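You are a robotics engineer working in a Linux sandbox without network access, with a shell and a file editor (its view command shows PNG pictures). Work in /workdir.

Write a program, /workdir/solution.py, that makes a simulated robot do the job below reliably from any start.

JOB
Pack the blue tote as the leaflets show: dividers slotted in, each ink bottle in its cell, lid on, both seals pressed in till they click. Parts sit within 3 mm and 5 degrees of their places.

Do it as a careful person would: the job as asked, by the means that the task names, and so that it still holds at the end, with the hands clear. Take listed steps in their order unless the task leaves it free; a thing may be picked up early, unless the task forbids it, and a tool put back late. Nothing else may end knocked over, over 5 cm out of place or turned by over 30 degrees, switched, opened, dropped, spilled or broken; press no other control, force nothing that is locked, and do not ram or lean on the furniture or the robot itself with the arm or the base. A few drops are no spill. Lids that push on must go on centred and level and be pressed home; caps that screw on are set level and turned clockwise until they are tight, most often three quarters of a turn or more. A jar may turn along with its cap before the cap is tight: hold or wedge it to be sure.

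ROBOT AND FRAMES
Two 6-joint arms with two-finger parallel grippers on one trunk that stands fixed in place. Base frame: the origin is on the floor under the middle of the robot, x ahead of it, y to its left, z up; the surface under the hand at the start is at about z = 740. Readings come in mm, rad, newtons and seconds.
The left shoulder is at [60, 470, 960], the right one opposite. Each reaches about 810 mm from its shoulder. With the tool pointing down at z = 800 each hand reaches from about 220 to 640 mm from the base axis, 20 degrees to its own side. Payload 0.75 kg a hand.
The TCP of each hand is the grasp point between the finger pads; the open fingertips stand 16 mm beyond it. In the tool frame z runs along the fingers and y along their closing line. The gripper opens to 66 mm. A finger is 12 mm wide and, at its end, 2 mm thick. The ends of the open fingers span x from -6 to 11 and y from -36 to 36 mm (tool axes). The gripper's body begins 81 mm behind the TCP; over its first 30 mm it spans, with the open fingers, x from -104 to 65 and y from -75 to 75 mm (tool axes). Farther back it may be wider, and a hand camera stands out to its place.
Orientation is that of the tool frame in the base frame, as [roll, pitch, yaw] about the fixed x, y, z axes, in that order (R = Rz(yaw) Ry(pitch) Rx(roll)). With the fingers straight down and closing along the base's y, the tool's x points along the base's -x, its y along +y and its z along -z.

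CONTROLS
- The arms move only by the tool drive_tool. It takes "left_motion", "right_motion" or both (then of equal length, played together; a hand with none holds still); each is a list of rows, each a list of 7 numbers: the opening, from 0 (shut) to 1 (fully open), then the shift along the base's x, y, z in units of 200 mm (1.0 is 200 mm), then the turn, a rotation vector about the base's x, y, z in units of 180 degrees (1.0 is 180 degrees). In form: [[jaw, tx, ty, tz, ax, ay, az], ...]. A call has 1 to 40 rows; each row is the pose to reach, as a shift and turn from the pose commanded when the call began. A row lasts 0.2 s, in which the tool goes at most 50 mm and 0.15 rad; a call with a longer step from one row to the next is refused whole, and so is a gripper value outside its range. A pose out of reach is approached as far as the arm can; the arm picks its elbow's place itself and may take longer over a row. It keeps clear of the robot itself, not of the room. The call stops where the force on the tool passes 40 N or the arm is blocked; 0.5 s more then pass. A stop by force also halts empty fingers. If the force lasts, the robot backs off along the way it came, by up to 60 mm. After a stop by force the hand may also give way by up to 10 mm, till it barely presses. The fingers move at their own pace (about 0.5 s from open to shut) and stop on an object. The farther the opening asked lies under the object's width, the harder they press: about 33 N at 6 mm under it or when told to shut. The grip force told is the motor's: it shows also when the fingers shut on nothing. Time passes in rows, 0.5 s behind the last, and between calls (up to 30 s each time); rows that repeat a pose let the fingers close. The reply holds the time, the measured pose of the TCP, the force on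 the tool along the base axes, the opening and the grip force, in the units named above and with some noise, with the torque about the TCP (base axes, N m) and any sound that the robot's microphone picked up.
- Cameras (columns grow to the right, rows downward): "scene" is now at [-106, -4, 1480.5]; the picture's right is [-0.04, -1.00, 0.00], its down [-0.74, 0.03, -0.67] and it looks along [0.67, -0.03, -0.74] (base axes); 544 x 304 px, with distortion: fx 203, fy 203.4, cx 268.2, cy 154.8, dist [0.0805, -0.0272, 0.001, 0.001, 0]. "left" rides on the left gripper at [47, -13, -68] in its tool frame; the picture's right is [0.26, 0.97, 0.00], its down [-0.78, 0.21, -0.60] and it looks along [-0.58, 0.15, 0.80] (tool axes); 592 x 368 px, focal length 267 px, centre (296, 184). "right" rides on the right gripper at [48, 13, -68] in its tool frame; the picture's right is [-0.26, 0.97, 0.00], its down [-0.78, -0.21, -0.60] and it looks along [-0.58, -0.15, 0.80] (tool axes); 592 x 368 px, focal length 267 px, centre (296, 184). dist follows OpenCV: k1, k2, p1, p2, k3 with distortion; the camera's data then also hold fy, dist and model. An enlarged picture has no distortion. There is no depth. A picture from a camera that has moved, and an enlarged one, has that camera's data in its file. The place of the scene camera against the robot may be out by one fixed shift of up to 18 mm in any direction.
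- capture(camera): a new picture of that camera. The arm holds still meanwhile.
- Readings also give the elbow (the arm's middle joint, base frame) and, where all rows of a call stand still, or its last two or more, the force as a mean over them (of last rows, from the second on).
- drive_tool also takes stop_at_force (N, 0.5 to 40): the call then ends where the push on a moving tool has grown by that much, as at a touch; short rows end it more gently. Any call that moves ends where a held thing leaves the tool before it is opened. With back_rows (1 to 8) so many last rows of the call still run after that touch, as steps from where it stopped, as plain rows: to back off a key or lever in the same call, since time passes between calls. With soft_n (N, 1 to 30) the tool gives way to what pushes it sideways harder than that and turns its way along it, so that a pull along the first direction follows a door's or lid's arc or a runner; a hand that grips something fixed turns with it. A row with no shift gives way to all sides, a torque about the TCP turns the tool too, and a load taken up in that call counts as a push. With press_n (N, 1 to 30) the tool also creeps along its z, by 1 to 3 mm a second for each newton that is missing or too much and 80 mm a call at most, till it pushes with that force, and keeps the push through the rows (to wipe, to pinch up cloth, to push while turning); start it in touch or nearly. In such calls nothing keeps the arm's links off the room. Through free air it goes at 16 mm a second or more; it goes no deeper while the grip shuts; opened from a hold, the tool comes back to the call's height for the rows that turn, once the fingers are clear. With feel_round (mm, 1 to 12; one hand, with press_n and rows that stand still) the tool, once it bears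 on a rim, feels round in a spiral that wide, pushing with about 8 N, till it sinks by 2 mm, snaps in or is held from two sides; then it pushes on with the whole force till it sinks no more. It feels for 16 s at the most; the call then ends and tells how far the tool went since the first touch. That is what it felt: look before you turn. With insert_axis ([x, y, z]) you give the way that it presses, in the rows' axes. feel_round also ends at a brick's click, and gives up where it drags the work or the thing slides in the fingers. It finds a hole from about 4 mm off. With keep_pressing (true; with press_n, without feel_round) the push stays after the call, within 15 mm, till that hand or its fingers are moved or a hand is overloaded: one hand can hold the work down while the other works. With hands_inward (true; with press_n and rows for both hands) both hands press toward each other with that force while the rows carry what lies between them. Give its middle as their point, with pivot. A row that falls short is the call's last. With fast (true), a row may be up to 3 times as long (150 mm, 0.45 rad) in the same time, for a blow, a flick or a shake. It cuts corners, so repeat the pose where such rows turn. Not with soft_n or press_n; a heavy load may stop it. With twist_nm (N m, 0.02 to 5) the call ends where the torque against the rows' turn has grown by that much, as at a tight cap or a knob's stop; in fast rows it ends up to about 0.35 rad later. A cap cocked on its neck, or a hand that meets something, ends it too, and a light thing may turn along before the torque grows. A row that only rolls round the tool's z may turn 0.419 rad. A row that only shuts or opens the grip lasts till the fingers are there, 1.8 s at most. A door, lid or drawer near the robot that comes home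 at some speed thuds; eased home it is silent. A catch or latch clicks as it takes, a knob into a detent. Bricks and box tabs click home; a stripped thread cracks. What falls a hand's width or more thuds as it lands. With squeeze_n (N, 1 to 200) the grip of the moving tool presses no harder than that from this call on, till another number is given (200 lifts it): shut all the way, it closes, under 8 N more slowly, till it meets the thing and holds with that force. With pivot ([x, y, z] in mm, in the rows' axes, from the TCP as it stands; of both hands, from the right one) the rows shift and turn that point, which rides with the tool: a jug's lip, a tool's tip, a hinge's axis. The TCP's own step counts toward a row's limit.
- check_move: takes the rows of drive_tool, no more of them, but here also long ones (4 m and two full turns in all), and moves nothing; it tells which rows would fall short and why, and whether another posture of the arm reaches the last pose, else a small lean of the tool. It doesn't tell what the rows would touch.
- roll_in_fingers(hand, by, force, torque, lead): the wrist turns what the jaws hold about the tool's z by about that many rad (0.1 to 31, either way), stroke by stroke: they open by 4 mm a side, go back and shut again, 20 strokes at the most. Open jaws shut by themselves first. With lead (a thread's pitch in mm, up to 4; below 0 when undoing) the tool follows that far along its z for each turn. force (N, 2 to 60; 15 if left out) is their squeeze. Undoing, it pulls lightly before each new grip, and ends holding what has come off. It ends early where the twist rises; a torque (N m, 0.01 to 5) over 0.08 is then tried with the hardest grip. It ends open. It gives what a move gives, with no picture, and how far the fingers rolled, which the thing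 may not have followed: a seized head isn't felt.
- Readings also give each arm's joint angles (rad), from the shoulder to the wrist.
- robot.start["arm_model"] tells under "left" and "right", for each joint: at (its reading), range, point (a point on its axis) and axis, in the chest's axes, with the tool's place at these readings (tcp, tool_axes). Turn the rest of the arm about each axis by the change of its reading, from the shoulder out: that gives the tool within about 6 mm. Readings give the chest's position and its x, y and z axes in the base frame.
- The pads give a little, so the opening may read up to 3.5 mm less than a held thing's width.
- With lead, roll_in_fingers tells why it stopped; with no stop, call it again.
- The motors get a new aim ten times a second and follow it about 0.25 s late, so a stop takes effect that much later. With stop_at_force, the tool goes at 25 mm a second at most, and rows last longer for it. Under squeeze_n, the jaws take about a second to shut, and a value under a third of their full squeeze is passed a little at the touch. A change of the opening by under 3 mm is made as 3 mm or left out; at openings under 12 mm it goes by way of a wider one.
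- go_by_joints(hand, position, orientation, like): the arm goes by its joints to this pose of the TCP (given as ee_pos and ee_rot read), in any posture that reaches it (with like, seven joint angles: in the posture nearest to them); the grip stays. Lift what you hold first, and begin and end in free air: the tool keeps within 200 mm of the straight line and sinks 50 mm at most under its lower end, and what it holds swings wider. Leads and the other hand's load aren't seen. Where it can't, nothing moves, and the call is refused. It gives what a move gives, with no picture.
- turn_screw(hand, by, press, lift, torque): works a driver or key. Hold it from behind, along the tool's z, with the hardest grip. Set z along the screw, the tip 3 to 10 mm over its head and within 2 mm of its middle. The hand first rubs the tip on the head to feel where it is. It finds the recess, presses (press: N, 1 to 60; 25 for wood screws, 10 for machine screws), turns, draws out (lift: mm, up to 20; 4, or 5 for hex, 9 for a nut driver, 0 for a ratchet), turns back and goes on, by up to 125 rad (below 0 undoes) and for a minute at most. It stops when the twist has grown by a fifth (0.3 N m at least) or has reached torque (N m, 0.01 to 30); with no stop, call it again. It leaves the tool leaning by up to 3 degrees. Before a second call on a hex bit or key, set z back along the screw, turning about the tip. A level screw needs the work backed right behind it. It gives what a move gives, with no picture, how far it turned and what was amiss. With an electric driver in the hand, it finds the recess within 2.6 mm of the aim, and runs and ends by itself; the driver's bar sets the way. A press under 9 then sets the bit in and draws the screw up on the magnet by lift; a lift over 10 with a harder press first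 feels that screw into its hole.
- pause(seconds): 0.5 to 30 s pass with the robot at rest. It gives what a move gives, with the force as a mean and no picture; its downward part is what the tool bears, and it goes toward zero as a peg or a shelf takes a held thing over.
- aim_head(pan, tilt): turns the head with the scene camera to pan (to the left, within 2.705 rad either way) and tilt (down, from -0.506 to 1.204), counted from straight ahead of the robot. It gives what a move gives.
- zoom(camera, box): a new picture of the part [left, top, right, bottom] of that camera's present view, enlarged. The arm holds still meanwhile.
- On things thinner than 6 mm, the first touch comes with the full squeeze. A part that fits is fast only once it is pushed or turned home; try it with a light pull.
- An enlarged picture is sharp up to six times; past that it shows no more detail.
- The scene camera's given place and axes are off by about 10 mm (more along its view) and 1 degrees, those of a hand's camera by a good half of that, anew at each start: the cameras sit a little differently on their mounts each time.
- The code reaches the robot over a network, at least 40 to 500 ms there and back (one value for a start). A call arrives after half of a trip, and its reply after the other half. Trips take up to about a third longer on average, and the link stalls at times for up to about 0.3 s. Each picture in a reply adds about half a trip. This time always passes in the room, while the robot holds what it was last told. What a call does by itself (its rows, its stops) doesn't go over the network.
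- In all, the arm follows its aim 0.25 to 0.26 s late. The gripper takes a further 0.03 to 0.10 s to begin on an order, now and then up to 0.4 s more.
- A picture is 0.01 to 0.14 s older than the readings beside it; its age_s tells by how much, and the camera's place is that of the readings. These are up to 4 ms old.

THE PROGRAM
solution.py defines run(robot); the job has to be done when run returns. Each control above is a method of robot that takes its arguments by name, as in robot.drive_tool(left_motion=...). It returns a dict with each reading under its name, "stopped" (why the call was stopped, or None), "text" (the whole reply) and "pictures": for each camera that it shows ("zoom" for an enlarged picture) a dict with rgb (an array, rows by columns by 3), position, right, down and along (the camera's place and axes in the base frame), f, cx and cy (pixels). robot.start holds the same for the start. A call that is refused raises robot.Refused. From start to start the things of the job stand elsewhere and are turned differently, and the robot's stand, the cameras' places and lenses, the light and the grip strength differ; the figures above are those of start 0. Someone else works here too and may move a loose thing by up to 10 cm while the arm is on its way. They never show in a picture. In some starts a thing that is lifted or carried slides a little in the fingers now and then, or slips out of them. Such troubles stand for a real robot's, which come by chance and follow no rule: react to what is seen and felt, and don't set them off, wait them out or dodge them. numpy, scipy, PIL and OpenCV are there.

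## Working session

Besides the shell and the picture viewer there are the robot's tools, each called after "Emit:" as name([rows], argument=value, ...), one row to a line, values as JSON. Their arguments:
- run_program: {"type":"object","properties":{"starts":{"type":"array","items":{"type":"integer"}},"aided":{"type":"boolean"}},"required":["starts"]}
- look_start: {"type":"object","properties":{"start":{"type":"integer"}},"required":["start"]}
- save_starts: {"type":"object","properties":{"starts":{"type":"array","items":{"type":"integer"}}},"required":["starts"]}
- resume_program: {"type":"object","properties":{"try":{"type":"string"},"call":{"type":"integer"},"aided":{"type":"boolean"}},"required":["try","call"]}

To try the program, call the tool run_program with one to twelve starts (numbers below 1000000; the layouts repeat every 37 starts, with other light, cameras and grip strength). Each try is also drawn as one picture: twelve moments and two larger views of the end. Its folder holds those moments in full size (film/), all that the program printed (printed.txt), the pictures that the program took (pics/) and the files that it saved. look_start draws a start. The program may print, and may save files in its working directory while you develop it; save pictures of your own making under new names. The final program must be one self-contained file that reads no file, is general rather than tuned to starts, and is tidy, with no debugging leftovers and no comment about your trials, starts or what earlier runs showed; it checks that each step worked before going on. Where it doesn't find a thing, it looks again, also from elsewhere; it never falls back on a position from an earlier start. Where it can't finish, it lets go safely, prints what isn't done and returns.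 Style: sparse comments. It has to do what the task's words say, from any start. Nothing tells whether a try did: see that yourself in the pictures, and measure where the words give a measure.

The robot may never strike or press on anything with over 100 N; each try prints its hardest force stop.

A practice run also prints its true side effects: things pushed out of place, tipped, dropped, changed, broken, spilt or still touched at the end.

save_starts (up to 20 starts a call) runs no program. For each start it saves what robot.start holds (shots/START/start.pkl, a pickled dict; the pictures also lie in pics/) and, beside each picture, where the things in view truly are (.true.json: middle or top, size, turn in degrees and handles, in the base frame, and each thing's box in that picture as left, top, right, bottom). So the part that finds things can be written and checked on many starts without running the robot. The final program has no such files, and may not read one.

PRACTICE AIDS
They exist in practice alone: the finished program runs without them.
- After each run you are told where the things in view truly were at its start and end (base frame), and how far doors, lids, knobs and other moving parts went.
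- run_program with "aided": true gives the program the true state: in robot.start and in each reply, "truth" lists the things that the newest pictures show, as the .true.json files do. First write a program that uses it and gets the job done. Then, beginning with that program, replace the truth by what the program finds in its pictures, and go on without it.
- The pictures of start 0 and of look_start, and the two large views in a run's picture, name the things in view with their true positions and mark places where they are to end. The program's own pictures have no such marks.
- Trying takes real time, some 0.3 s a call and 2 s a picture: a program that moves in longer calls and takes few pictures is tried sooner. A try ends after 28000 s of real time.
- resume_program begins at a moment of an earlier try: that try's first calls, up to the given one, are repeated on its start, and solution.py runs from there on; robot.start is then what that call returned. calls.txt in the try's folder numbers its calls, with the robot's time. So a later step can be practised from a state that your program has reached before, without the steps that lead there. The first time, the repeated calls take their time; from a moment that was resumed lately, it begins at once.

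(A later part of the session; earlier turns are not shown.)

```bash
cd /workdir && cat src/e_plan.py
```

```text
# ---------------------------------------------------------------- planning

MAP_X, MAP_Y = np.arange(200, 800, 2.0), np.arange(-760, 760, 2.0)
MAP = np.stack(np.meshgrid(MAP_X, MAP_Y, [TABLE], indexing="ij"), -1)[:, :, 0]
CELLS = {(x, y): colour for y, row in ((-32.5, ("green", "yellow", "black", "red")), (32.5, ("red", "black", "yellow", "green")))
         for x, colour in zip((96.5, 32, -32, -96.5), row)}
STEPS = [[(LONG, flat(0, 0, 0, FLOOR))],
         [(SHORT, flat(x, 0, np.pi / 2, FLOOR)) for x in (0, PITCH, -PITCH)],
         [(BOTTLE[colour], flat(x, y, 0, FLOOR)) for colour in BOTTLE for (x, y) in CELLS if CELLS[x, y] == colour],
         [(LID, flat(0, 0, 0, RIM - 6))],
         [(SEAL, flat(x, 0, 0, RIM - 12)) for x in (HOLE, -HOLE)]]
PLACES = [(step, shape, at) for step, places in enumerate(STEPS) for shape, at in places]
STAGE = (0, 0, 1, 2, 2)
BERTHS = np.array([flat(x, y, yaw * DEG) for yaw in (90, 82, 98) for x in range(450, 610, 10) for y in range(-240, 190, 20)])
LYING = {SEAL: pose((22, 0, 9), ry(-np.pi / 2)), **{b: pose((30, 0, 26), ry(-np.pi / 2)) for b in BOTTLES}}
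REGRASP, DRAG, MISSING = 4.0, 5.0, 14.0
# What it costs to set a thing down and take it anew, with the same hand and with the other.
DETOURS = {LONG: (np.inf, np.inf), SHORT: (np.inf, np.inf), LID: (REGRASP + 3, np.inf), SEAL: (REGRASP + 1, REGRASP + 2)}


class Thing:
    """Things of one group move together; place numbers the place in the tote that a packed one has."""

    def __init__(self, shape, where, group=None):
        self.shape, self.pose, self.name, self.place, self.failures = shape, where, shape.name, None, 0
        self.group = shape if shape in (TOTE, RACK) else group


class Relief:
    """The height of everything round some places on a 1 mm grid, grown by several margins."""

    def __init__(self, things, poses):
        places = np.reshape(poses, (-1, 4, 4))[:, :2, 3]
        self.origin = np.maximum(places.min(0) - 220, (130, -850)).round()
        self.size = np.maximum(np.minimum(places.max(0) + 220, (850, 850)) - self.origin, 1).astype(int)
        height = np.full(self.size, 10 * TABLE, np.int16)
        for P in sorted((apply(t.pose, s.corners) for t in things for s in t.shape.solids), key=lambda P: P[:, 2].max()):
            corners = np.round((P[:, :2] - self.origin)[:, ::-1] * 8).astype(np.int32)
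            cv2.fillConvexPoly(height, cv2.convexHull(corners), int(10 * P[:, 2].max()), shift=3)
        self.grown = {}
        for margin in range(1, 17):
            height = cv2.dilate(height, cv2.getStructuringElement(cv2.MORPH_CROSS if margin % 2 else cv2.MORPH_RECT, (3, 3)))
            if margin in (1, 2, 4, 8, 16):
                self.grown[margin] = height.ravel()

    def rise(self, T, points, *margins):
        """How far points that ride on each pose must be raised to keep each margin."""
        T = (pose(np.r_[0.5 - self.origin, 0]) @ T)[:, :3].astype(np.float32)
        P = (T.reshape(-1, 4) @ np.c_[points, np.ones(len(points))].T.astype(np.float32)).reshape(len(T), 3, len(points))
        i, j = (np.clip(P[:, k].astype(np.int32), 0, self.size[k] - 1) for k in (0, 1))
        cells, level = i * int(self.size[1]) + j, (10 * P[:, 2]).astype(np.int16)
        return np.array([(self.grown[m].take(cells) - level).max(1) / 10 + m for m in margins])

    def crowding(self, T, opening):
        """How tight each tool pose is: 0 is roomy, infinite touches."""
        cost = np.zeros(len(T))
        for points, margins, weights in zip(hand_skin(round(opening)), ((1, 2, 4), (4, 8, 16)), ((0.8, 0.3), (1.2, 0.3))):
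            for rows in np.array_split(np.flatnonzero(cost < np.inf), len(T) // 100 + 1):
                tight = self.rise(T[rows], points, *margins) > 0
                cost[rows] += np.where(tight[0], np.inf, weights @ tight[1:])
        return cost


@functools.lru_cache(None)
def hand_skin(opening):
    """Points on the fingers' ends and on the rest of the gripper."""
    solids = gripper(opening).solids
    ends = np.vstack([s.skin(4) for s in solids[-4::2]])
    rest = np.vstack([s.skin(11) for s in solids])
    return ends[ends[:, 2] > -32], rest[(rest[:, 2] < -40) & ((rest[:, 2] > -140) | (rest[:, 2] < -190))]


class Grip:
    """Where the tool stands in a thing's frame when the pads, at depth, close on the point."""

    def __init__(self, point, depth, width, tilt, roll=0.0, askew=0.0, bearing=0.0, cost=0.0, final=True):
        R = rx(askew * DEG) @ leaning(bearing, tilt * DEG, roll)
        self.pose, self.width, self.cost, self.final = pose(point - R @ [3, 0, depth], R), width, cost, final


@functools.lru_cache(None)
def grips(shape):
    rolls, tilts = (0, np.pi), range(-45, 46, 9)
    if shape is SEAL:
        found = [Grip((0, 0, 25), 10.5, 18, t, r, cost=(t - 45) ** 2 / 900) for t in (35, 40, 45, 52, 60, 75, 90) for r in rolls]
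        found += [Grip((0, 0, 25), 10.5, 18, t, r, cost=1, final=False) for t in (105, 120, 132, 140) for r in rolls]
        found += [Grip((0, 0, 16), 10, 32, 90, r, bearing=5 * DEG, cost=2, final=False) for r in (np.pi / 2, -np.pi / 2)]
        found += [Grip((0, 0, 24), 10.5, 21, t, np.pi, a, cost=5, final=False) for t in (41, 50, 130, 139) for a in (-28, 28)]
    elif shape is LID:
        found = [Grip((x, 0, 25), 8, 14.6, t, cost=(t / 40) ** 2 + abs(x) / 12) for x in (0, -15, 15) for t in tilts]
    elif shape is TOTE:
        found = [Grip((x, y, 80), 5, 8, t, cost=(t / 50) ** 2 + abs(x) / 50) for x in (0, -32, 32, -64, 64, -96, 96)
                 for y in (67, -67) for t in tilts]
        found += [Grip((x, 0, 82), 6, 34, t, bearing=np.pi / 2, cost=(t / 50) ** 2) for x in (145, -145) for t in tilts]
    elif shape in DIVIDERS:
        found = [Grip((s * x, 0, 45), 3, 4, t, cost=(t / 40) ** 2 + (x / 70) ** 2) for s in (1, -1) for t in tilts
                 for x in ((16, 42, 88) if shape is LONG else (18, 26, 38))]
    else:
        found = [Grip((0, 0, 65.5), 8, 30, t, r, cost=(t / 45) ** 2) for t in (0, 9, 17, 24, 31, 40, 48, 55, 62, 70) for r in rolls]
    return [g for g in found
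            if min(s.distance(apply(g.pose, hand_skin(round(g.width + 8))[1])).min() for s in shape.solids) > 3]


class Access:
    """What it costs each hand to hold a shape by each grip, at poses that differ only in place and yaw."""

    def __init__(self, shape, poses, lift=0.0, final=False):
        self.grips, self.poses = grips(shape), np.array(poses)
        ways = [(g, S @ grip.pose) for g, grip in enumerate(self.grips) if grip.final or not final for S in shape.turns]
        ways = [(g, G) for g, G in ways if abs(self.poses[0, 2] @ G[:, 1]) < 0.13 and self.poses[0, 2] @ G[:, 2] < 0.01]
        self.grip, self.ways = np.array([g for g, G in ways], int), np.reshape([G for g, G in ways], (-1, 4, 4))
        T = (self.poses[:, None] @ self.ways).reshape(-1, 4, 4)
        cost = [np.maximum(strain(hand, T), 0.7 * strain(hand, shifted(T, lift * Z))) for hand in HANDS]
        self.cost = np.reshape(cost, (2, len(poses), len(ways))) + [self.grips[g].cost / 2 for g in self.grip]

    def crowd(self, relief, rows=(0,), most=6.0):
        widths = np.array([self.grips[g].width for g in self.grip])
        for width in set(widths):
            p, w = np.nonzero((self.cost[:, rows].min(0) < most) & (widths == width))
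            p = np.array(rows)[p]
            self.cost[:, p, w] += relief.crowding(self.poses[p] @ self.ways[w], width + 8)
        self.cost[self.cost >= most] = np.inf
        return self

    def table(self):
        """The least cost by pose, hand and grip."""
        return np.stack([self.cost[:, :, self.grip == g].min(2, initial=np.inf).T for g in range(len(self.grips))], -1)

    def way(self, p, h, g):
        return self.ways[np.argmin(np.where(self.grip == g, self.cost[h, p], np.inf))]

    def only(self, h, g):
        """The access that is left once a hand has taken hold."""
        held, w = copy.copy(self), np.argmin(np.where(self.grip == g, self.cost[h, 0], np.inf))
        held.cost = np.full_like(self.cost, np.inf)
        held.cost[h, 0, w] = 0
        return held


class Move:
    """One hand takes a thing by the tool pose take and leaves it at goal by the tool pose leave, both in its frame."""

    def __init__(self, thing, source, target, p=0, place=None):
        total = source.table()[0] + target.table()[p]
        h, g = np.unravel_index(total.argmin(), total.shape)
        self.thing, self.place, self.cost, self.hand, self.width = thing, place, total[h, g], HANDS[h], source.grips[g].width
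        if self.cost < np.inf:
            self.take, self.leave, self.goal = source.way(0, h, g), target.way(p, h, g), target.poses[p]
            self.origin, self.hold = source.poses[0], source.only(h, g)


class Push:
    """One hand comes down beside a thing with shut fingers, at the tool pose take in its frame, and shoves it by step."""

    def __init__(self, thing, hand, T, step):
        self.thing, self.hand, self.take, self.step, self.width = thing, hand, inv(thing.pose) @ T, step, 0


class Table:
    """How far each map cell lies from the edges of the free top, and what stands fixed round it."""

    def __init__(self, inland, far):
        self.inland = inland
        leaflets = Solid([(x, y, z) for x, z in ((far, 700), (far + 40, 1000), (far + 200, 700)) for y in (-800, 800)])
        self.fixtures = [Thing(TRUNK, np.eye(4)), Thing(Shape("leaflets", None, [leaflets]), pose((25, 0, 0)))]

    def margin(self, P):
        i, j = (np.clip((P[..., k] - axis[0]) // 2, 0, len(axis) - 1).astype(int) for k, axis in enumerate((MAP_X, MAP_Y)))
        return self.inland[i, j]


def lift_of(shape):
    return 35.0 if shape in (LID, SEAL, TOTE) else 95.0


@functools.lru_cache(None)
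def snugness(k):
    """For place k: tool poses in the tote's frame, their grips, and how tight they are in the packed tote."""
    step, shape, at = PLACES[k]
    T = flat(450, 0, np.pi / 2)
    inside = [Thing(s, T @ a) for i, (n, s, a) in enumerate(PLACES) if n <= step and i != k]
    access = Access(shape, [T @ at], final=True)
    return Relief([Thing(TOTE, T)] + inside, T @ at).crowding(T @ at @ access.ways, access.grips[0].width + 8)


def placing(k, totes):
    """The cost of filling place k, by the tote's pose, hand and grip."""
    step, shape, at = PLACES[k]
    target = Access(shape, totes @ at, lift_of(shape), True)
    target.cost += snugness(k)
    return target.table()


@functools.lru_cache(None)
def placing_at_berths(k):
    return placing(k, BERTHS)


def clearance(thing, totes):
    P = np.vstack([apply(inv(T) @ thing.pose, thing.shape.skin[::2]) for T in totes])
    return np.maximum(np.abs(P[:, 0]) - 134, np.abs(P[:, 1]) - 70).min()


class Planner:
    """Chooses the next move for the things as they stand; begun is a move whose thing is still in the hand."""

    def __init__(self, things, table, begun=None):
        self.things, self.table, self.begun = [t for t in things if not begun or t is not begun.thing], table, begun
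        self.tote = next(t for t in things if t.shape is TOTE)
        self.loose = [t for t in things if t.place is None and t.shape not in (TOTE, RACK, HOLDER)]
        self.todo = [k for k in range(len(PLACES)) if all(t.place != k for t in things)]
        self.now = [k for k in self.todo if PLACES[k][0] == PLACES[self.todo[0]][0]]
        self.top = next((t for t in things if t.shape is LID and t.place is not None), self.tote)
        self.strays = [t for t in self.loose if t in self.things and self.top is self.tote and self.blocks(t, len(PLACES) - 3)]
        self.sources = {begun.thing: begun.hold} if begun else {}
        self.rng = np.random.default_rng(sum(t.failures for t in things))

    def relief(self, poses, without, totes=()):
        return Relief([t for t in self.things + self.table.fixtures if t not in without] + [Thing(LID, T @ flat(0, 0, 0, RIM - 6)) for T in totes], poses)

    def reach(self, thing, where=None):
        """Access for the free hands; after failures, other grips get their turn."""
        access = Access(thing.shape, [thing.pose if where is None else where], 35)
        access.cost += min(1.5, max(0, thing.failures - 1)) * self.rng.random(access.cost.shape)
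        if self.begun:
            access.cost[HANDS.index(self.begun.hand)] = np.inf
        return access

    def source(self, thing):
        if thing not in self.sources:
            self.sources[thing] = self.reach(thing).crowd(self.relief(thing.pose, [thing]), most=10)
        return self.sources[thing]

    def rests(self, thing, keep_off=()):
        """Free poses on the table, and on the lid once that is on."""
        shape = thing.shape
        step, yaws = (20, 1) if shape in BOTTLES else (35, 8)
        base = LYING[shape] if shape is SEAL else np.eye(4)
        poses = np.array([flat(x, y, yaw) @ base for x in np.arange(250, 660, step) for y in np.arange(-600, 600, step)
                          for yaw in np.arange(yaws) * 2 * np.pi / yaws / (2 if shape is LID else 1)])
        poses = poses[self.table.margin(poses[:, :3, 3]) > min(shape.radius, 60) + 35]
        if self.top is not self.tote:
            poses = np.array(list(poses) + [self.tote.pose @ flat(s * x, 0, yaw, RIM + 4) @ base for s in (1, -1) for x in (82, 95, 108)
                                            for yaw in np.arange(16) * np.pi / 8])
        relief = self.relief(poses, [thing], keep_off)
        points = shape.skin[::3]
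        points = apply(inv(base), apply(base, points) * [1, 1, 0] + 17 * Z)
        return poses[relief.rise(poses, points, 16)[0] < 0]

    def stopover(self, thing, onward, keep_off=(), bound=np.inf):
        """The move to the free pose from which the onward cost, by hand and grip, is least."""
        poses, source = self.rests(thing, keep_off), self.source(thing)
        if not len(poses) or source.table().min() == np.inf:
            return None
        rest = Access(thing.shape, poses, 35)
        later = self.relief(poses, [thing], keep_off[-1:])
        trip = np.linalg.norm(poses[:, :2, 3] - thing.pose[:2, 3], axis=1) / 600
        total = lambda t: (t + source.table()).min((1, 2)) + (t + onward).min((1, 2)) + trip + REGRASP
        hope, best = total(rest.table()), None
        for rows in np.array_split(np.argsort(hope), len(poses) // 16 + 1)[:25]:
            if hope[rows[0]] >= bound - 0.5:
                break
            cost = total(rest.crowd(later, rows).table())[rows]
            if cost.min() < bound:
                bound, best = cost.min(), Move(thing, source, rest, rows[cost.argmin()])
                best.cost = bound
        return best

    def rake(self, seal):
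        """The push that brings a hemmed-in seal to where it can be gripped."""
        others, everything = self.relief(seal.pose, [seal]), self.relief(seal.pose, [])
        draws = self.rng.uniform((0, -0.9, -0.3, 11, -3, -4, 15), (2 * np.pi, 0.9, 0.5, 34, 3, 2, 80), (8000, 7))
        T = np.array([flat(0, 0, way, 0) @ pose((-back, side, up), ry(-lean) @ leaning(np.pi / 2, tilt, k % 2 * np.pi))
                      for k, (way, tilt, lean, back, side, up, far) in enumerate(draws)])
        T = shifted(T, apply(seal.pose, 24 * Z)) @ pose((-3, 0, -15.5))
        strains = np.array([strain(hand, T) for hand in HANDS])
        cost = strains.min(0) + everything.crowding(T, 0) + np.abs(draws[:, 3:]) @ [0.05, 0.2, 0, 0.02]
        for i in np.argsort(cost)[:np.sum(cost < 8)]:
            way, back, far, h = rz(draws[i, 0])[:, 0], draws[i, 3], draws[i, 6], strains[:, i].argmin()
            track, sweep = (np.array([shifted(P, s * way) for s in np.linspace(0, length, 14)])
                            for P, length in ((seal.pose, far), (T[i], far + back - 9)))
            if others.rise(track, SEAL.core, 1).max() < 0 and (others.crowding(sweep, 0) + strain(HANDS[h], sweep)).max() < 5:
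                before, after = self.table.margin(track[[0, -1], :3, 3])
                if after > min(40, before + 5) and Access(SEAL, track[-1:], 35).crowd(others).cost.min() < 3.5:
                    return Push(seal, HANDS[h], T[i], (far + back - 9) * way)
        return None

    def blocks(self, thing, k):
        """Whether the thing is in or over place k."""
        P = apply(inv(self.tote.pose @ PLACES[k][2]) @ thing.pose, thing.shape.core)[:, :2]
        return (np.abs(P) < PLACES[k][1].corners.max(0)[:2] + 3).all(1).mean() > 0.15

    def pack(self):
        """The cheapest move of the present step: straight into the tote, or to a stopover."""
        relief = self.relief(self.tote.pose @ np.array([PLACES[k][2] for k in self.now]), [])
        targets = {k: Access(PLACES[k][1], [self.tote.pose @ PLACES[k][2]], lift_of(PLACES[k][1]), True).crowd(relief) for k in self.now}
        pairs = [(t, k, targets[k]) for k in self.now for t in ([self.begun.thing] if self.begun else self.strays or self.loose)
                 if t.shape is PLACES[k][1] and not any(self.blocks(s, k) for s in self.strays if s is not t)]
        pairs = [(t, k, target) for t, k, target in pairs if not self.begun and self.blocks(t, k)] or pairs
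        best = min((Move(t, self.source(t), target, place=k) for t, k, target in pairs), key=lambda m: m.cost, default=None)
        best = best if best and best.cost < np.inf else None
        for t, k, target in sorted(pairs, key=lambda p: self.source(p[0]).table().min() + p[2].table().min()):
            bound = best.cost - 1 if best else np.inf
            if self.source(t).table().min() + target.table().min() + REGRASP < bound and t.shape not in DIVIDERS:
                best = self.stopover(t, target.table(), bound=bound) or best
        return best

    def berths(self, forced):
        """Poses for the tote, the present one first, with what the rest of the job would cost at each."""
        poses = np.concatenate([[self.tote.pose], BERTHS])
        stages, doable = np.zeros((3, len(poses))), np.zeros(len(poses), bool)
        for (step, shape), places in itertools.groupby(self.todo, lambda k: PLACES[k][:2]):
            places = list(places)
            reach = [(self.begun.hold if self.begun and t is self.begun.thing else Access(shape, [t.pose], 35)).table()[0]
                     for t in self.loose if t.shape is shape]
            known = len(reach)
            reach += [np.full((2, 1), REGRASP)] * (len(places) - known)
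            regrasp, handover = DETOURS.get(shape, (REGRASP + 1, REGRASP + 2))
            costs = []
            for k in places:
                table = np.concatenate([placing(k, poses[:1]), placing_at_berths(k)])
                costs.append([np.min([(table + r).min((1, 2)), (table.min(2) + r.min(1)).min(1) + regrasp,
                                      table.min((1, 2)) + handover + forced * MISSING], 0) for r in reach])
            costs = np.minimum(costs, MISSING * (3 if step > 2 else 1))
            doable |= (costs[:, :known] < MISSING).any((0, 1)) & (places[0] in self.now)
            stages[STAGE[step]] += np.min([costs[range(len(places)), order].sum(0)
                                           for order in itertools.permutations(range(len(reach)), len(places))], 0)
        doable &= poses[:, 0, 3] < max(self.tote.pose[0, 3], 560) + 10
        cost = np.zeros(len(poses))
        for stage in range(2, STAGE[PLACES[self.now[0]][0]], -1):
            cost = np.minimum(cost + stages[stage], (cost + stages[stage]).min() + DRAG + (0, 2, 24)[stage])
        return poses, np.where(doable, cost + stages[STAGE[PLACES[self.now[0]][0]]], np.inf)

    def picks(self, thing):
        """The best tool poses for taking the thing, and their costs, if only the rack and the holder stood near."""
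        access = Access(thing.shape, [thing.pose], 35)
        access.crowd(self.relief(thing.pose, [t for t in self.things if t.shape not in (RACK, HOLDER)]), most=10)
        cost = access.cost.min(0)[0]
        best = np.argsort(cost)[:min(40, np.sum(cost < np.inf))]
        return (thing.pose @ access.ways)[best], cost[best] / 3

    def shift(self, barren=()):
        """The move that brings the tote to a better pose or clears the room round it; barren are poses to be left."""
        forced = len(barren) > 0
        poses, cost = self.berths(forced)
        start, bound, best = self.tote.pose, np.inf, None
        others = [t for t in self.things if t is not self.tote and t.place is None]
        picks = {t: self.picks(t) for t in others if t in self.loose and t.shape not in DIVIDERS}
        empty, bare, closed = (Relief([self.tote, Thing(LID, start @ flat(0, 0, 0, RIM - 6))][:n], start) for n in range(3))
        tight = lambda relief, t, T: (relief.crowding(start @ inv(T) @ picks[t][0], grips(t.shape)[0].width + 8) + picks[t][1]).min(initial=9)
        shut = lambda T: [t for t in picks if tight(closed if t.shape is SEAL else bare, t, T) > tight(empty, t, T) + 1.3]
        way = np.linalg.norm(poses[:, :2, 3] - start[:2, 3], axis=1)
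        cost[1:] += DRAG + sum(0.4 if t.shape in DIVIDERS else 2 for t in self.things if t.place is not None) + way[1:] / 200
        for T in barren:
            cost[np.linalg.norm(poses[:, :2, 3] - T[:2, 3], axis=1) < 30 * len(barren)] = np.inf
        for i in np.argsort(cost):
            if cost[i] >= bound:
                break
            path = line(start, poses[i], 15)
            blockers = [t for t in others if norm(t.pose[:2, 3] - poses[i, :2, 3]) < 200 + t.shape.radius + way[i]
                        and clearance(t, path) < min(12 if t.group else 8, clearance(t, [start]) - 1)]
            total = cost[i] + REGRASP * len(blockers)
            if total >= bound or any(t not in picks or self.source(t).table().min() == np.inf for t in blockers):
                continue
            for t in shut(poses[i]):
                if t not in blockers:
                    free = self.source(t).table().min() < np.inf
                    blockers += [t] * bool(free)
                    total += REGRASP if free else MISSING
            move = self.haul(path, blockers) if i else None
            total += move.cost / 2 if i else 0
            if total < bound:
                bound, best = total, (move, blockers, path)
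        move, blockers, path = best or (None, [], None)
        for t in blockers:
            onward = np.min([placing(k, path[-1][None])[0] for k in range(len(PLACES)) if PLACES[k][1] is t.shape], 0)
            aside = self.stopover(t, np.minimum(onward, REGRASP + 1), path)
            if aside:
                return aside
        return None if blockers else move

    def haul(self, path, cleared):
        """The move that drags the tote along the path, by its wall or by the lid's handle."""
        relief = self.relief(path + [self.tote.pose], [t for t in self.things if t.group is TOTE or t in cleared])
        ends = [self.reach(self.top, T @ inv(self.tote.pose) @ self.top.pose).crowd(relief) for T in (self.tote.pose, path[-1])]
        lever = (self.top.pose @ ends[0].ways)[:, :3, 3] - self.tote.pose[:3, 3]
        step, swing = (path[-1] - self.tote.pose)[:3, 3], 85 * wrap(yaw_of(path[-1]) - yaw_of(self.tote.pose))
        twist = np.abs(np.cross(lever, step)[:, 2] - 85 * swing) + 0.15 * np.maximum(0, -lever @ step)
        weight = 1 + 0.3 * sum(t.place is not None and t.shape in BOTTLES for t in self.things)
        ends[0].cost = ends[1].cost = (ends[0].cost + ends[1].cost + (weight * twist / np.hypot(norm(step), swing) / 70) ** 2) / 2
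        return Move(self.top, *ends)

    def next(self, left):
        """left are the poses that the tote has been dragged from since something was last packed."""
        if self.begun and self.begun.thing.shape not in DIVIDERS:
            return self.pack() or self.stopover(self.begun.thing, 0)
        if self.strays and not self.begun:
            return self.pack() or self.stopover(self.strays[0], 0)
        hemmed = [t for t in self.loose if t.shape is SEAL and not self.begun and (t.failures > 2 or self.source(t).table().min() == np.inf)]
        eager = not (left or self.begun) and self.top is self.tote
        move = next(filter(None, map(self.rake, hemmed)), None) or eager and self.shift() or self.pack()
        if not move and (self.begun or any(len(self.picks(t)[0]) for t in self.loose for k in self.now if t.shape is PLACES[k][1])):
            return self.shift(left + [self.tote.pose])
        return move
```

```bash
cd /workdir && cat dev/draw.py dev/x_6.py dev/x_spy.py dev/x_common.py dev/sl.sh
```

```text
import sys; sys.path.insert(0,'/workdir/dev')
from prog import *
from mont import mont
import pickle,glob
np.set_printoptions(precision=2,suppress=True,linewidth=180)
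def draw(view,items,scale=2,crop=None,title='',wire=(),gain=1):
    """items: (shape,pose) or Fit"""
    im=cv2.resize(np.clip(view.rgb[:,:,::-1]*gain,0,255).astype(np.uint8),None,fx=scale,fy=scale,interpolation=cv2.INTER_CUBIC); allp=[]
    for it in items:
        if not isinstance(it,Fit):
            f=Fit.__new__(Fit); f.shape,f.pose=it[:2]; f.but=it[2] if len(it)>2 else None; it=f
        E=it.visible(view)
        if len(E)==0: continue
        uv=view.project(apply(it.pose,E[:,:3]))*scale; allp.append(uv)
        for p in uv: cv2.circle(im,(int((p[0]-.5)*16),int((p[1]-.5)*16)),14,(0,255,0) if it.shape.colour!='green' else (255,0,255),-1,cv2.LINE_AA,4)
    for sh,T in wire:
        for s in sh.solids:
            uv=view.project(apply(T,s.corners))*scale; allp.append(uv)
            cv2.polylines(im,[cv2.convexHull(np.clip(uv,-5000,5000).astype(np.int32))],True,(0,255,255),1,cv2.LINE_AA)
    if crop is not None and allp:
        c=np.vstack(allp); c=(c.min(0)+c.max(0))/2; w,h=crop; x=int(np.clip(c[0]-w/2,0,max(0,im.shape[1]-w))); y=int(np.clip(c[1]-h/2,0,max(0,im.shape[0]-h))); im=im[y:y+h,x:x+w].copy()
    cv2.putText(im,title,(3,12),0,.45,(0,255,255),1); return im
def show(ims,cols,scale=1): cv2.imwrite('/workdir/dev/m.png',mont(ims,cols,scale))
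class End(BaseException): pass
import json,os
exec(open('/workdir/dev/x_common.py').read())
class Replay:
    """replays the calls of a run from call number n on (n = a checkpoint)"""
    class Refused(Exception): pass
    def __init__(s,run,n=0,upto=10**9,base=0):
        s.dir=glob.glob(f'/workdir/runs/{run}*')[0]; s.log=[l for l in pickle.load(open(s.dir+'/rec.pkl','rb')) if not isinstance(l[2],str)]; s.i=n-base; s.upto=upto-base; s.b0=base; s.truth=None
    def pictures(s,n):
        out={}
        shots=[i+1+s.b0 for i,l in enumerate(s.log) if l[0] in ('capture','zoom')]
        files=sorted((f for f in glob.glob(s.dir+'/pics/*.png') if not f.split('/')[-1].startswith('000')),key=lambda f:int(f.split('/')[-1].split('_')[0]))
        files=files[len(files)-len(shots):]
        for f in [files[shots.index(n)]] if n in shots else []:
            p=json.load(open(f[:-3]+'json')); p['rgb']=cv2.imread(f)[:,:,::-1]; out[f[:-4].split('_')[-1]]=p
        return out
    def __getattr__(s,name):
        if name.startswith('__'): raise AttributeError(name)
        def call(**k):
            if s.i>=min(s.upto,len(s.log)) or s.log[s.i][0]!=name: raise End(s.i+s.b0,name)
            r=s.log[s.i][2]; s.i+=1; s.truth=r.get('truth') or s.truth
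            return dict(r,pictures=s.pictures(s.i+s.b0))
        return call
def resumed(run,n,upto=10**9,base=0):
    R=Replay(run,n,upto,base); return R,load(R.dir+'/room%d.pkl'%n,R)
FITS=[]
_init=Fit.__init__
def _spy(s,shape,prior,*a,**k): _init(s,shape,prior,*a,**k); s.prior=prior; FITS.append(s)
Fit.__init__=_spy
def rect(view,T,u,v,ur,vr,s=6,grid=10,title='',gain=1.3,o=(0,0,0)):
    """rectify onto plane o+a*u+b*v in frame T"""
    a=np.arange(ur[0],ur[1],1/s)+.5/s; b=np.arange(vr[1],vr[0],-1/s)-.5/s
    P=apply(T,np.array(o)+a[None,:,None]*np.array(u,float)+b[:,None,None]*np.array(v,float))
    at=(view.project(P)-.5).astype(np.float32); im=np.clip(cv2.remap(view.rgb,at[...,0],at[...,1],cv2.INTER_CUBIC)[:,:,::-1]*gain,0,255).astype(np.uint8).copy()
    for x in np.arange(np.ceil(ur[0]/grid)*grid,ur[1],grid):
        for y in np.arange(np.ceil(vr[0]/grid)*grid,vr[1],grid): cv2.circle(im,(int((x-ur[0])*s),int((vr[1]-y)*s)),1,(255,255,255),-1)
        if round(x/grid)%2==0: cv2.putText(im,'%d'%x,(int((x-ur[0])*s)-8,im.shape[0]-3),0,.35,(0,255,255))
    for y in np.arange(np.ceil(vr[0]/grid)*grid,vr[1],grid): cv2.putText(im,'%d'%y,(0,int((vr[1]-y)*s)+4),0,.35,(0,255,255))
    cv2.putText(im,title,(30,12),0,.45,(0,255,255),1); return im
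def lying(x,y,yaw): return flat(x,y,yaw,TABLE+9)@pose(R=ry(-np.pi/2))@pose((0,0,-16))
def tune(make,p0,inst,iters=5,free=None,sig=3.):
    """make(p)->shape; inst: list of [pose,doubt,views]"""
    p=np.array(p0,float); free=list(range(len(p))) if free is None else free
    for it in range(iters):
        sh=make(p); H=np.eye(len(free))/sig**2; g=(np.array(p0)-p)[free]/sig**2; res=[]
        alts=[make(p+1e-3*np.eye(len(p))[i]) for i in free]
        for I in inst:
            f=Fit(sh,I[0],I[1],I[2],I[3] if len(I)>3 else None); A=[];b=[];w=[]
            for k,v in enumerate(I[2]):
                eye=apply(inv(f.pose),v.pose[:3,3]); E=sh.edges(eye); Ev=f.visible(v); r=f.sample(k,0)
                if r is None: continue
                idx=[np.argmin(np.abs(E-e).sum(1)) for e in Ev]; at=lambda P:v.project(apply(f.pose,P)); uv=at(Ev[:,:3])
                n=unit(at(Ev[:,:3]+.1*Ev[:,3:6])-uv)[:,::-1]*[1,-1]; n*=np.where(((at(Ev[:,:3]+.1*Ev[:,6:])-uv)*n).sum(1)<0,-1,1)[:,None]
                Es=[a.edges(eye) for a in alts]
                if any(len(e)!=len(E) for e in Es): continue
                Jp=np.array([((at(e[idx,:3])-uv)*n).sum(1)/1e-3 for e in Es]).T
                px=v.f/norm(eye); pl,wt=v.steps(uv,n,int(3+2*px),sh.tints); sg=max(1,px*(1.5 if it<2 else .7)); like=wt*np.exp(-.5*(pl/sg)**2); j=like.argmax(1); rr=np.arange(len(j))
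                A.append(np.c_[Jp,r[0]@f.root]); b.append(pl[rr,j]); w.append(like[rr,j]*4)
            if not A: continue
            A=np.vstack(A);b=np.concatenate(b);w=np.concatenate(w); M=(A.T*w)@A; m=A.T@(w*b); n=len(free); Mi=np.linalg.inv(M[n:,n:]+np.eye(6)*8)
            H+=M[:n,:n]-M[:n,n:]@Mi@M[n:,:n]; g+=m[:n]-M[:n,n:]@Mi@m[n:]; res.append(f)
        p[free]+=np.linalg.solve(H,g)
    print(p,'\n sd',np.sqrt(np.diag(np.linalg.inv(H))),[round(f.share,2) for f in res]); return p,res
D={s:pickle.load(open(f'/workdir/runs/017_start{s}/out.pkl','rb')) for s in (40,43)} if 'D017' in sys.argv else None
def shot(run,n,camera=None):
    """calibrated view of call n"""
    R=Replay(run); rooms=sorted(int(f.split('room')[-1][:-4]) for f in glob.glob(R.dir+'/room*.pkl'))
    room=load(R.dir+'/room%d.pkl'%([r for r in rooms if r<=n] or rooms[:1])[-1],R)
    pics=R.pictures(n); name,p=list(pics.items())[0]; cam=R.log[n-1][1]['camera']
    q=None
    if cam in HANDS:
        for l in R.log[:n][::-1]:
            if cam+'_joint angles' in l[2]: room.arms[cam].read(dict(l[2],text='')); q=room.arms[cam].q; break
    v=View(p,cam,q); v.pose=room.rig.camera(cam,q); return v,room
RESUME = None
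MAXT = 6
class Abort(Exception): pass


def run(robot):
    R = Rec(robot); spy(R)
    try:
        room = restore(R, *RESUME) if RESUME else Packer(R)
        if RESUME: room.begin = lambda: None
        nm, pf, rc, sr = Packer.next_move, Packer.perform, Packer.recover, Packer.search
        tally = [0, 0]
        def next_move(s):
            R.verbose = 0
            if tally[0] >= MAXT or tally[1] > 36: raise Abort()
            tally[1] += 1
            if s.table:
                for h in HANDS: s.rest(h)
                b = s.__dict__.pop('begin', None)
                if s.__dict__.get('done') is not None: report(s, R, s.__dict__.pop('done'))
                R.say('CHECKPOINT', checkpoint(s), 't', R.t)
            t0 = time.process_time(); m = nm(s)
            R.say('MOVE', describe(m), 'cpu %.0f' % (time.process_time() - t0), 'lacking', [x.name for x in s.lacking()]); R.verbose = 1
            return m
        def perform(s, m):
            try: pf(s, m); s.done = m.thing
            except Trouble as e: R.say('TROUBLE', e); tally[0] += 1; raise
        def search(s):
            a = s.lacking(); sr(s); R.say('SEARCH', [x.name for x in a], '->', [x.name for x in s.lacking()])
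        Packer.next_move, Packer.perform, Packer.search = next_move, perform, search
        au = Packer.audit
        def audit(s):
            things = [t for t in s.things if t.place is not None]
            R.verbose = 1; au(s); R.verbose = 0
            for t in things:
                if t.place is None or t not in s.things: R.say('TROUBLE audit', t.name, t in s.things); tally[0] += 0.5
        Packer.audit = audit
        cal = Packer.calibrate
        def calibrate(s, h):
            r = cal(s, h); R.say('CAL', h, r, len(s.rig.seen), s.rig.offset(h) / DEG); return r
        Packer.calibrate = calibrate
        try: room.work()
        except Abort: R.say('ABORT'); print('abort'); R.save(); return
        except (Trouble, R.Refused) as e: print('stopped:', e); R.say('STOPPED', e, traceback.format_exc()[-400:])
        room.finish()
        if room.__dict__.get('done') is not None: report(room, R, room.done)
        print('undone', len(room.undone())); R.say('END', len(room.undone()), R.t, 'cpu', time.process_time())
    except Exception:
        R.say(traceback.format_exc()[-900:]); print('CRASH')
    R.save()


def spy(R):
    """logs the fits and the steps, and keeps a drawing of each fit"""
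    os.makedirs('fits', exist_ok=True)
    init, count = Fit.__init__, [0]
    def fit_init(s, shape, prior, doubt, views, but=None):
        init(s, shape, prior, doubt, views, but)
        if not R.__dict__.get('verbose'): return
        count[0] += 1
        d = gap(prior @ pose(shape.middle), s.pose @ pose(shape.middle)); d[3:] /= DEG
        sd = np.sqrt(np.diag(moved(s.doubt, pose(shape.middle)))) * [1, 1, 1, 57, 57, 57] if s.count else ''
        R.say('   fit%d %s %s n%s s%.2f d%s sd%s' % (count[0], shape.name[:6], '+'.join(v.camera[0] for v in views), s.matched, s.share, d, sd))
        for k, v in enumerate(views):
            im = cv2.resize(v.rgb[:, :, ::-1].astype(np.uint8), None, fx=1.5, fy=1.5, interpolation=cv2.INTER_CUBIC)
            E = s.visible(v)
            for p in v.project(apply(s.pose, E[:, :3])) * 1.5:
                cv2.circle(im, (int((p[0] - .5) * 16), int((p[1] - .5) * 16)), 14, (0, 255, 0) if shape.colour != 'green' else (255, 0, 255), -1, cv2.LINE_AA, 4)
            cv2.imwrite('fits/%d_%d.jpg' % (count[0], k), im)
    Fit.__init__ = fit_init
    def wrap_method(cls, name, show):
        f = getattr(cls, name)
        def g(s, *a, **k):
            r = f(s, *a, **k)
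            if R.__dict__.get('verbose'): R.say('  ', name, show(s, a, r))
            return r
        setattr(cls, name, g)
    wrap_method(Arm, 'grip', lambda s, a, r: '%.1f %s' % (r, rel(last[0], s) if last[0] and a[0] else ''))
    last = [None, None]
    def rel(s, arm):
        if arm.hand in s.held: last[:] = s, s.held[arm.hand][0]
        thing = last[1]
        if not thing or thing.place is None and arm.hand not in s.held: return ''
        o, t = true_of(R, thing), true_of(R, s.tote)
        if not (o and t): return ''
        T = flat(*t['centre'][:2], yaw_of(s.tote.pose))
        return 'true%s tilt%s' % (apply(inv(T), o['centre']), o['tilt'])
    wrap_method(Packer, 'bring', lambda s, a, r: 'h%d miss%s F%s %s' % (a[2], (a[0].tool() - s.aim(*a[:4]))[:3, 3], a[0].force, rel(s, a[0])))
    wrap_method(Packer, 'withdraw', lambda s, a, r: rel(s, a[0]))
    follow = Arm.follow
    def fol(s, path, *a, **k):
        r = follow(s, path, *a, **k)
        if s.load < 0: R.say('   push %.0f' % (-9.81 * s.load), (s.tool() - forward(s.hand, path[-1] + s.offset))[:3, 3], s.force, [(o['centre'], o['tilt']) for o in R.truth or [] if ('lid' in o['name'] or 'orange' in o['name']) and o['centre'][2] > 790])
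        return r
    Arm.follow = fol


def describe(m):
    if isinstance(m, Push): return '%s PUSH %s %s by %s' % (m.hand, m.thing.name, m.thing.pose[:2, 3].round(), m.step.round())
    T, G = m.thing.pose @ m.take, m.goal @ m.leave
    return '%s %s %s->%s place %s cost %.1f tilt %d,%d' % (m.hand, m.thing.name, m.thing.pose[:2, 3].round(), m.goal[:2, 3].round(), m.place, m.cost,
                                                           np.arccos(min(1, -T[2, 2])) / DEG, np.arccos(min(1, -G[2, 2])) / DEG)


def report(room, R, thing):
    """true pose of a thing in the tote's true frame"""
    R.capture(camera='scene')
    o, t = true_of(R, thing), true_of(R, room.tote)
    if o and t:
        T = flat(*t['centre'][:2], yaw_of(room.tote.pose) + wrap(t['yaw'] * DEG - yaw_of(room.tote.pose), np.pi))
        at = apply(inv(T), o['centre']) - apply(PLACES[thing.place][2], thing.shape.middle) if thing.place is not None else o['centre'] - apply(thing.pose, thing.shape.middle)
        R.say('   TRUE', thing.name, at, 'tilt', o.get('tilt'), 'yaw', round(wrap(o['yaw'] - t['yaw'], 90), 1), 'tote', t['centre'], t['yaw'])
import types, sys, copyreg
_m = types.ModuleType('prog'); _m.__dict__.update(globals()); sys.modules['prog'] = _m
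for _c in list(globals().values()):
    if isinstance(_c, type) and _c.__module__ == __name__: _c.__module__ = 'prog'
_SH = {s.name: s for s in [TOTE, SEAL, LID, RACK, HOLDER, LONG, SHORT, TRUNK, FOREARM] + list(BOTTLE.values())}


class _P(pickle.Pickler):
    def persistent_id(s, o):
        if isinstance(o, Shape) and _SH.get(o.name) is o: return o.name
        if type(o).__name__ == 'Rec': return 'robot'


def dump(o, path):
    with open(path, 'wb') as f: _P(f).dump(o)


def load(path, R=None):
    class U(pickle.Unpickler):
        def persistent_load(s, i): return R if i == 'robot' else _SH[i]
    return U(open(path, 'rb')).load()


def cube(c, r):
    return np.asarray(c, float) + np.array(list(itertools.product((-r, r), repeat=3)))


def checkpoint(room):
    R = room.robot
    n = R.base + len([1 for l in R.log if not isinstance(l[2], str)])
    last = room.last
    for v in last or []: v.maps = {}
    dump(room, 'room%d.pkl' % n)
    return n


def restore(R, run, n):
    import glob
    R.base = n
    return load(glob.glob('/workdir/runs/%s/room%d.pkl' % (run, n))[0], R)


KEY = {'rack': 'rack', 'holder': 'holder', 'lid': 'lid', 'tote': 'blue', 'seal': 'orange'}


def true_of(R, t):
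    key, c = KEY.get(t.name, t.name.split()[0]), apply(t.pose, t.shape.middle)
    near = [o for o in R.truth or [] if key in o['name'] and not (key == 'orange' and 'holder' in o['name'])]
    return min(near, key=lambda o: norm(np.array(o['centre']) - c)) if near else None


def compare(room, R):
    """errors of the world model against the newest truth"""
    out = []
    for t in room.things:
        o = true_of(R, t)
        if o: out.append('%s%s' % (t.name[:3], (apply(t.pose, t.shape.middle) - o['centre']).round().astype(int)))
    return ' '.join(out)
#!/bin/bash
# summary of a log
grep "MOVE\|TROUBLE\|TRUE\|SEARCH\|CHECKP\|STOP\|END" runs/$1/log.txt | sed 's/ lacking \[\]//; s/ divider//; s/ bottle//; s/\.0\b//g; s/\.\([] ]\)/\1/g; s/  */ /g; s/, 783\]/]/' | awk '/CHECKP/{c=$2;next}/TRUE/{sub(/.*TRUE [a-z]* /,"");printf " => %s",$0;next}{printf "\n%s %s", c, substr($0,1,110)}'; echo
```

```bash
cd /workdir && grep -n "resting(\|refit(" src/*.py && cat dev/ed.py && dev/sl.sh 037_start404 | tail -22 && dev/sl.sh 037_start399 | tail -12
```

```text
src/d_see.py:179:def resting(thing, mm, deg, lean=0.15):
src/f_room.py:206:        fit = Fit(TOTE, self.tote.pose, resting(self.tote, 4, 2), [self.close_up(self.tote)], self.tote)
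src/f_room.py:284:    def refit(self, thing, views, doubt):
src/f_room.py:330:            fit = self.refit(thing, [view], resting(thing, mm, deg)) and self.refit(thing, [view], resting(thing, 2, 3))
src/f_room.py:384:        if self.refit(top, [self.close_up(top)], resting(top, 5, 3)):
src/f_room.py:388:            if self.refit(top, [view], resting(top, 25, 4)) and self.refit(top, [self.close_up(top)], resting(top, 5, 3)):
src/f_room.py:403:                if not self.refit(thing, [self.close_up(thing)], resting(thing, 5, 3)):
src/g_work.py:56:        must(self.refit(mark, [view], resting(mark, 2.5, 1.5 if mark.group else 3)), f"the {mark.name} is not where it was")
src/g_work.py:62:        fit = Fit(mark.shape, mark.pose, resting(mark, 1, 0.5 if mark.group else 2), views[:1], mark)
def sub(p,*pairs):
    p='/workdir/'+p; s=open(p).read()
    for a,b in pairs:
        assert s.count(a)>=1,(p,a); s=s.replace(a,b)
    open(p,'w').write(s)
def cut(p,a,b,new):
    p='/workdir/'+p; s=open(p).read(); i=s.index(a); j=s.index(b,i) if b else len(s); open(p,'w').write(s[:i]+new+s[j:])

42 MOVE right seal [ 424 -230]->[ 390 -403] place None cost 8.8 tilt 14,14 cpu 28
42 TROUBLE the seal is not between the fingers
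87 MOVE right tote [ 534 -151]->[ 500 -160] place None cost 0.1 tilt 0,0 cpu 5 => [ 4 -3 0] tilt 0 yaw 0 tote [504, -163] -82
120 MOVE right long [ 379 -155]->[ 499 -164] place 0 cost 0.1 tilt 0,0 cpu 1 => [0.1 1 0 ] tilt 0 yaw 0 tote [504, -163] -82
166 MOVE right seal [ 422 -326]->[ 438 -425] place None cost 8.3 tilt 10,4 cpu 2 => [6 3 0] tilt 91 yaw 37 tote [504, -163] -82
202 MOVE right short [310 -69]->[ 507 -228] place 3 cost 0.1 tilt 9,8 cpu 2 => [ 0.5 -0.3 0 ] tilt 0 yaw 1 tote [503, -164] -83
258 MOVE right short [347 -71]->[ 498 -164] place 1 cost 0.2 tilt 9,8 cpu 2 => [ 1 -0.1 0 ] tilt 0 yaw 1 tote [504, -164] -83
316 MOVE right short [ 340 -228]->[ 490 -101] place 2 cost 0.5 tilt 17,17 cpu 2 => [-0.5 0.3 0 ] tilt 0 yaw 1 tote [504, -163] -83
368 MOVE right green [336 75]->[519 -64] place 4 cost 0.3 tilt 24,23 cpu 2 => [ 0.2 -0.5 -0.3] tilt 0 yaw 31 tote [504, -163] -83
421 MOVE right green [430 82]->[ 479 -264] place 5 cost 1.1 tilt 31,31 cpu 3 => [-0.3 -0.5 -0.3] tilt 0 yaw -11 tote [504, -163] -83
481 MOVE right yellow [319 207]->[ 527 -128] place 6 cost 2.5 tilt 47,47 cpu 2
481 TROUBLE the yellow is not where it was
492 MOVE right yellow [319 207]->[ 527 -128] place 6 cost 2.5 tilt 48,47 cpu 1
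492 TROUBLE the yellow is not where it was
504 MOVE right yellow [319 207]->[ 527 -128] place 6 cost 3 tilt 48,47 cpu 1
504 TROUBLE the yellow is not where it was
516 MOVE right yellow [319 207]->[ 527 -128] place 6 cost 3.1 tilt 48,47 cpu 1
516 TROUBLE the yellow is not where it was
528 MOVE right yellow [319 207]->[ 527 -128] place 6 cost 2.9 tilt 48,47 cpu 1
528 TROUBLE the yellow is not where it was
371 MOVE left black [683 90]->[550 400] place None cost 7.5 tilt 47,48 cpu 1
371 TROUBLE the black is not where it was
383 MOVE left black [683 90]->[550 400] place None cost 7.5 tilt 47,48 cpu 2
383 TROUBLE the black is not where it was
395 MOVE left black [683 90]->[550 400] place None cost 7.6 tilt 47,48 cpu 2
395 TROUBLE the black is not where it was
407 MOVE left black [683 90]->[550 400] place None cost 7.6 tilt 47,48 cpu 2
407 TROUBLE the black is not where it was
419 MOVE left black [683 90]->[550 400] place None cost 8.5 tilt 48,48 cpu 1
419 TROUBLE the black is not where it was
431 MOVE left black [683 90]->[550 400] place None cost 8.3 tilt 48,48 cpu 1
431 TROUBLE the black is not where it was
```

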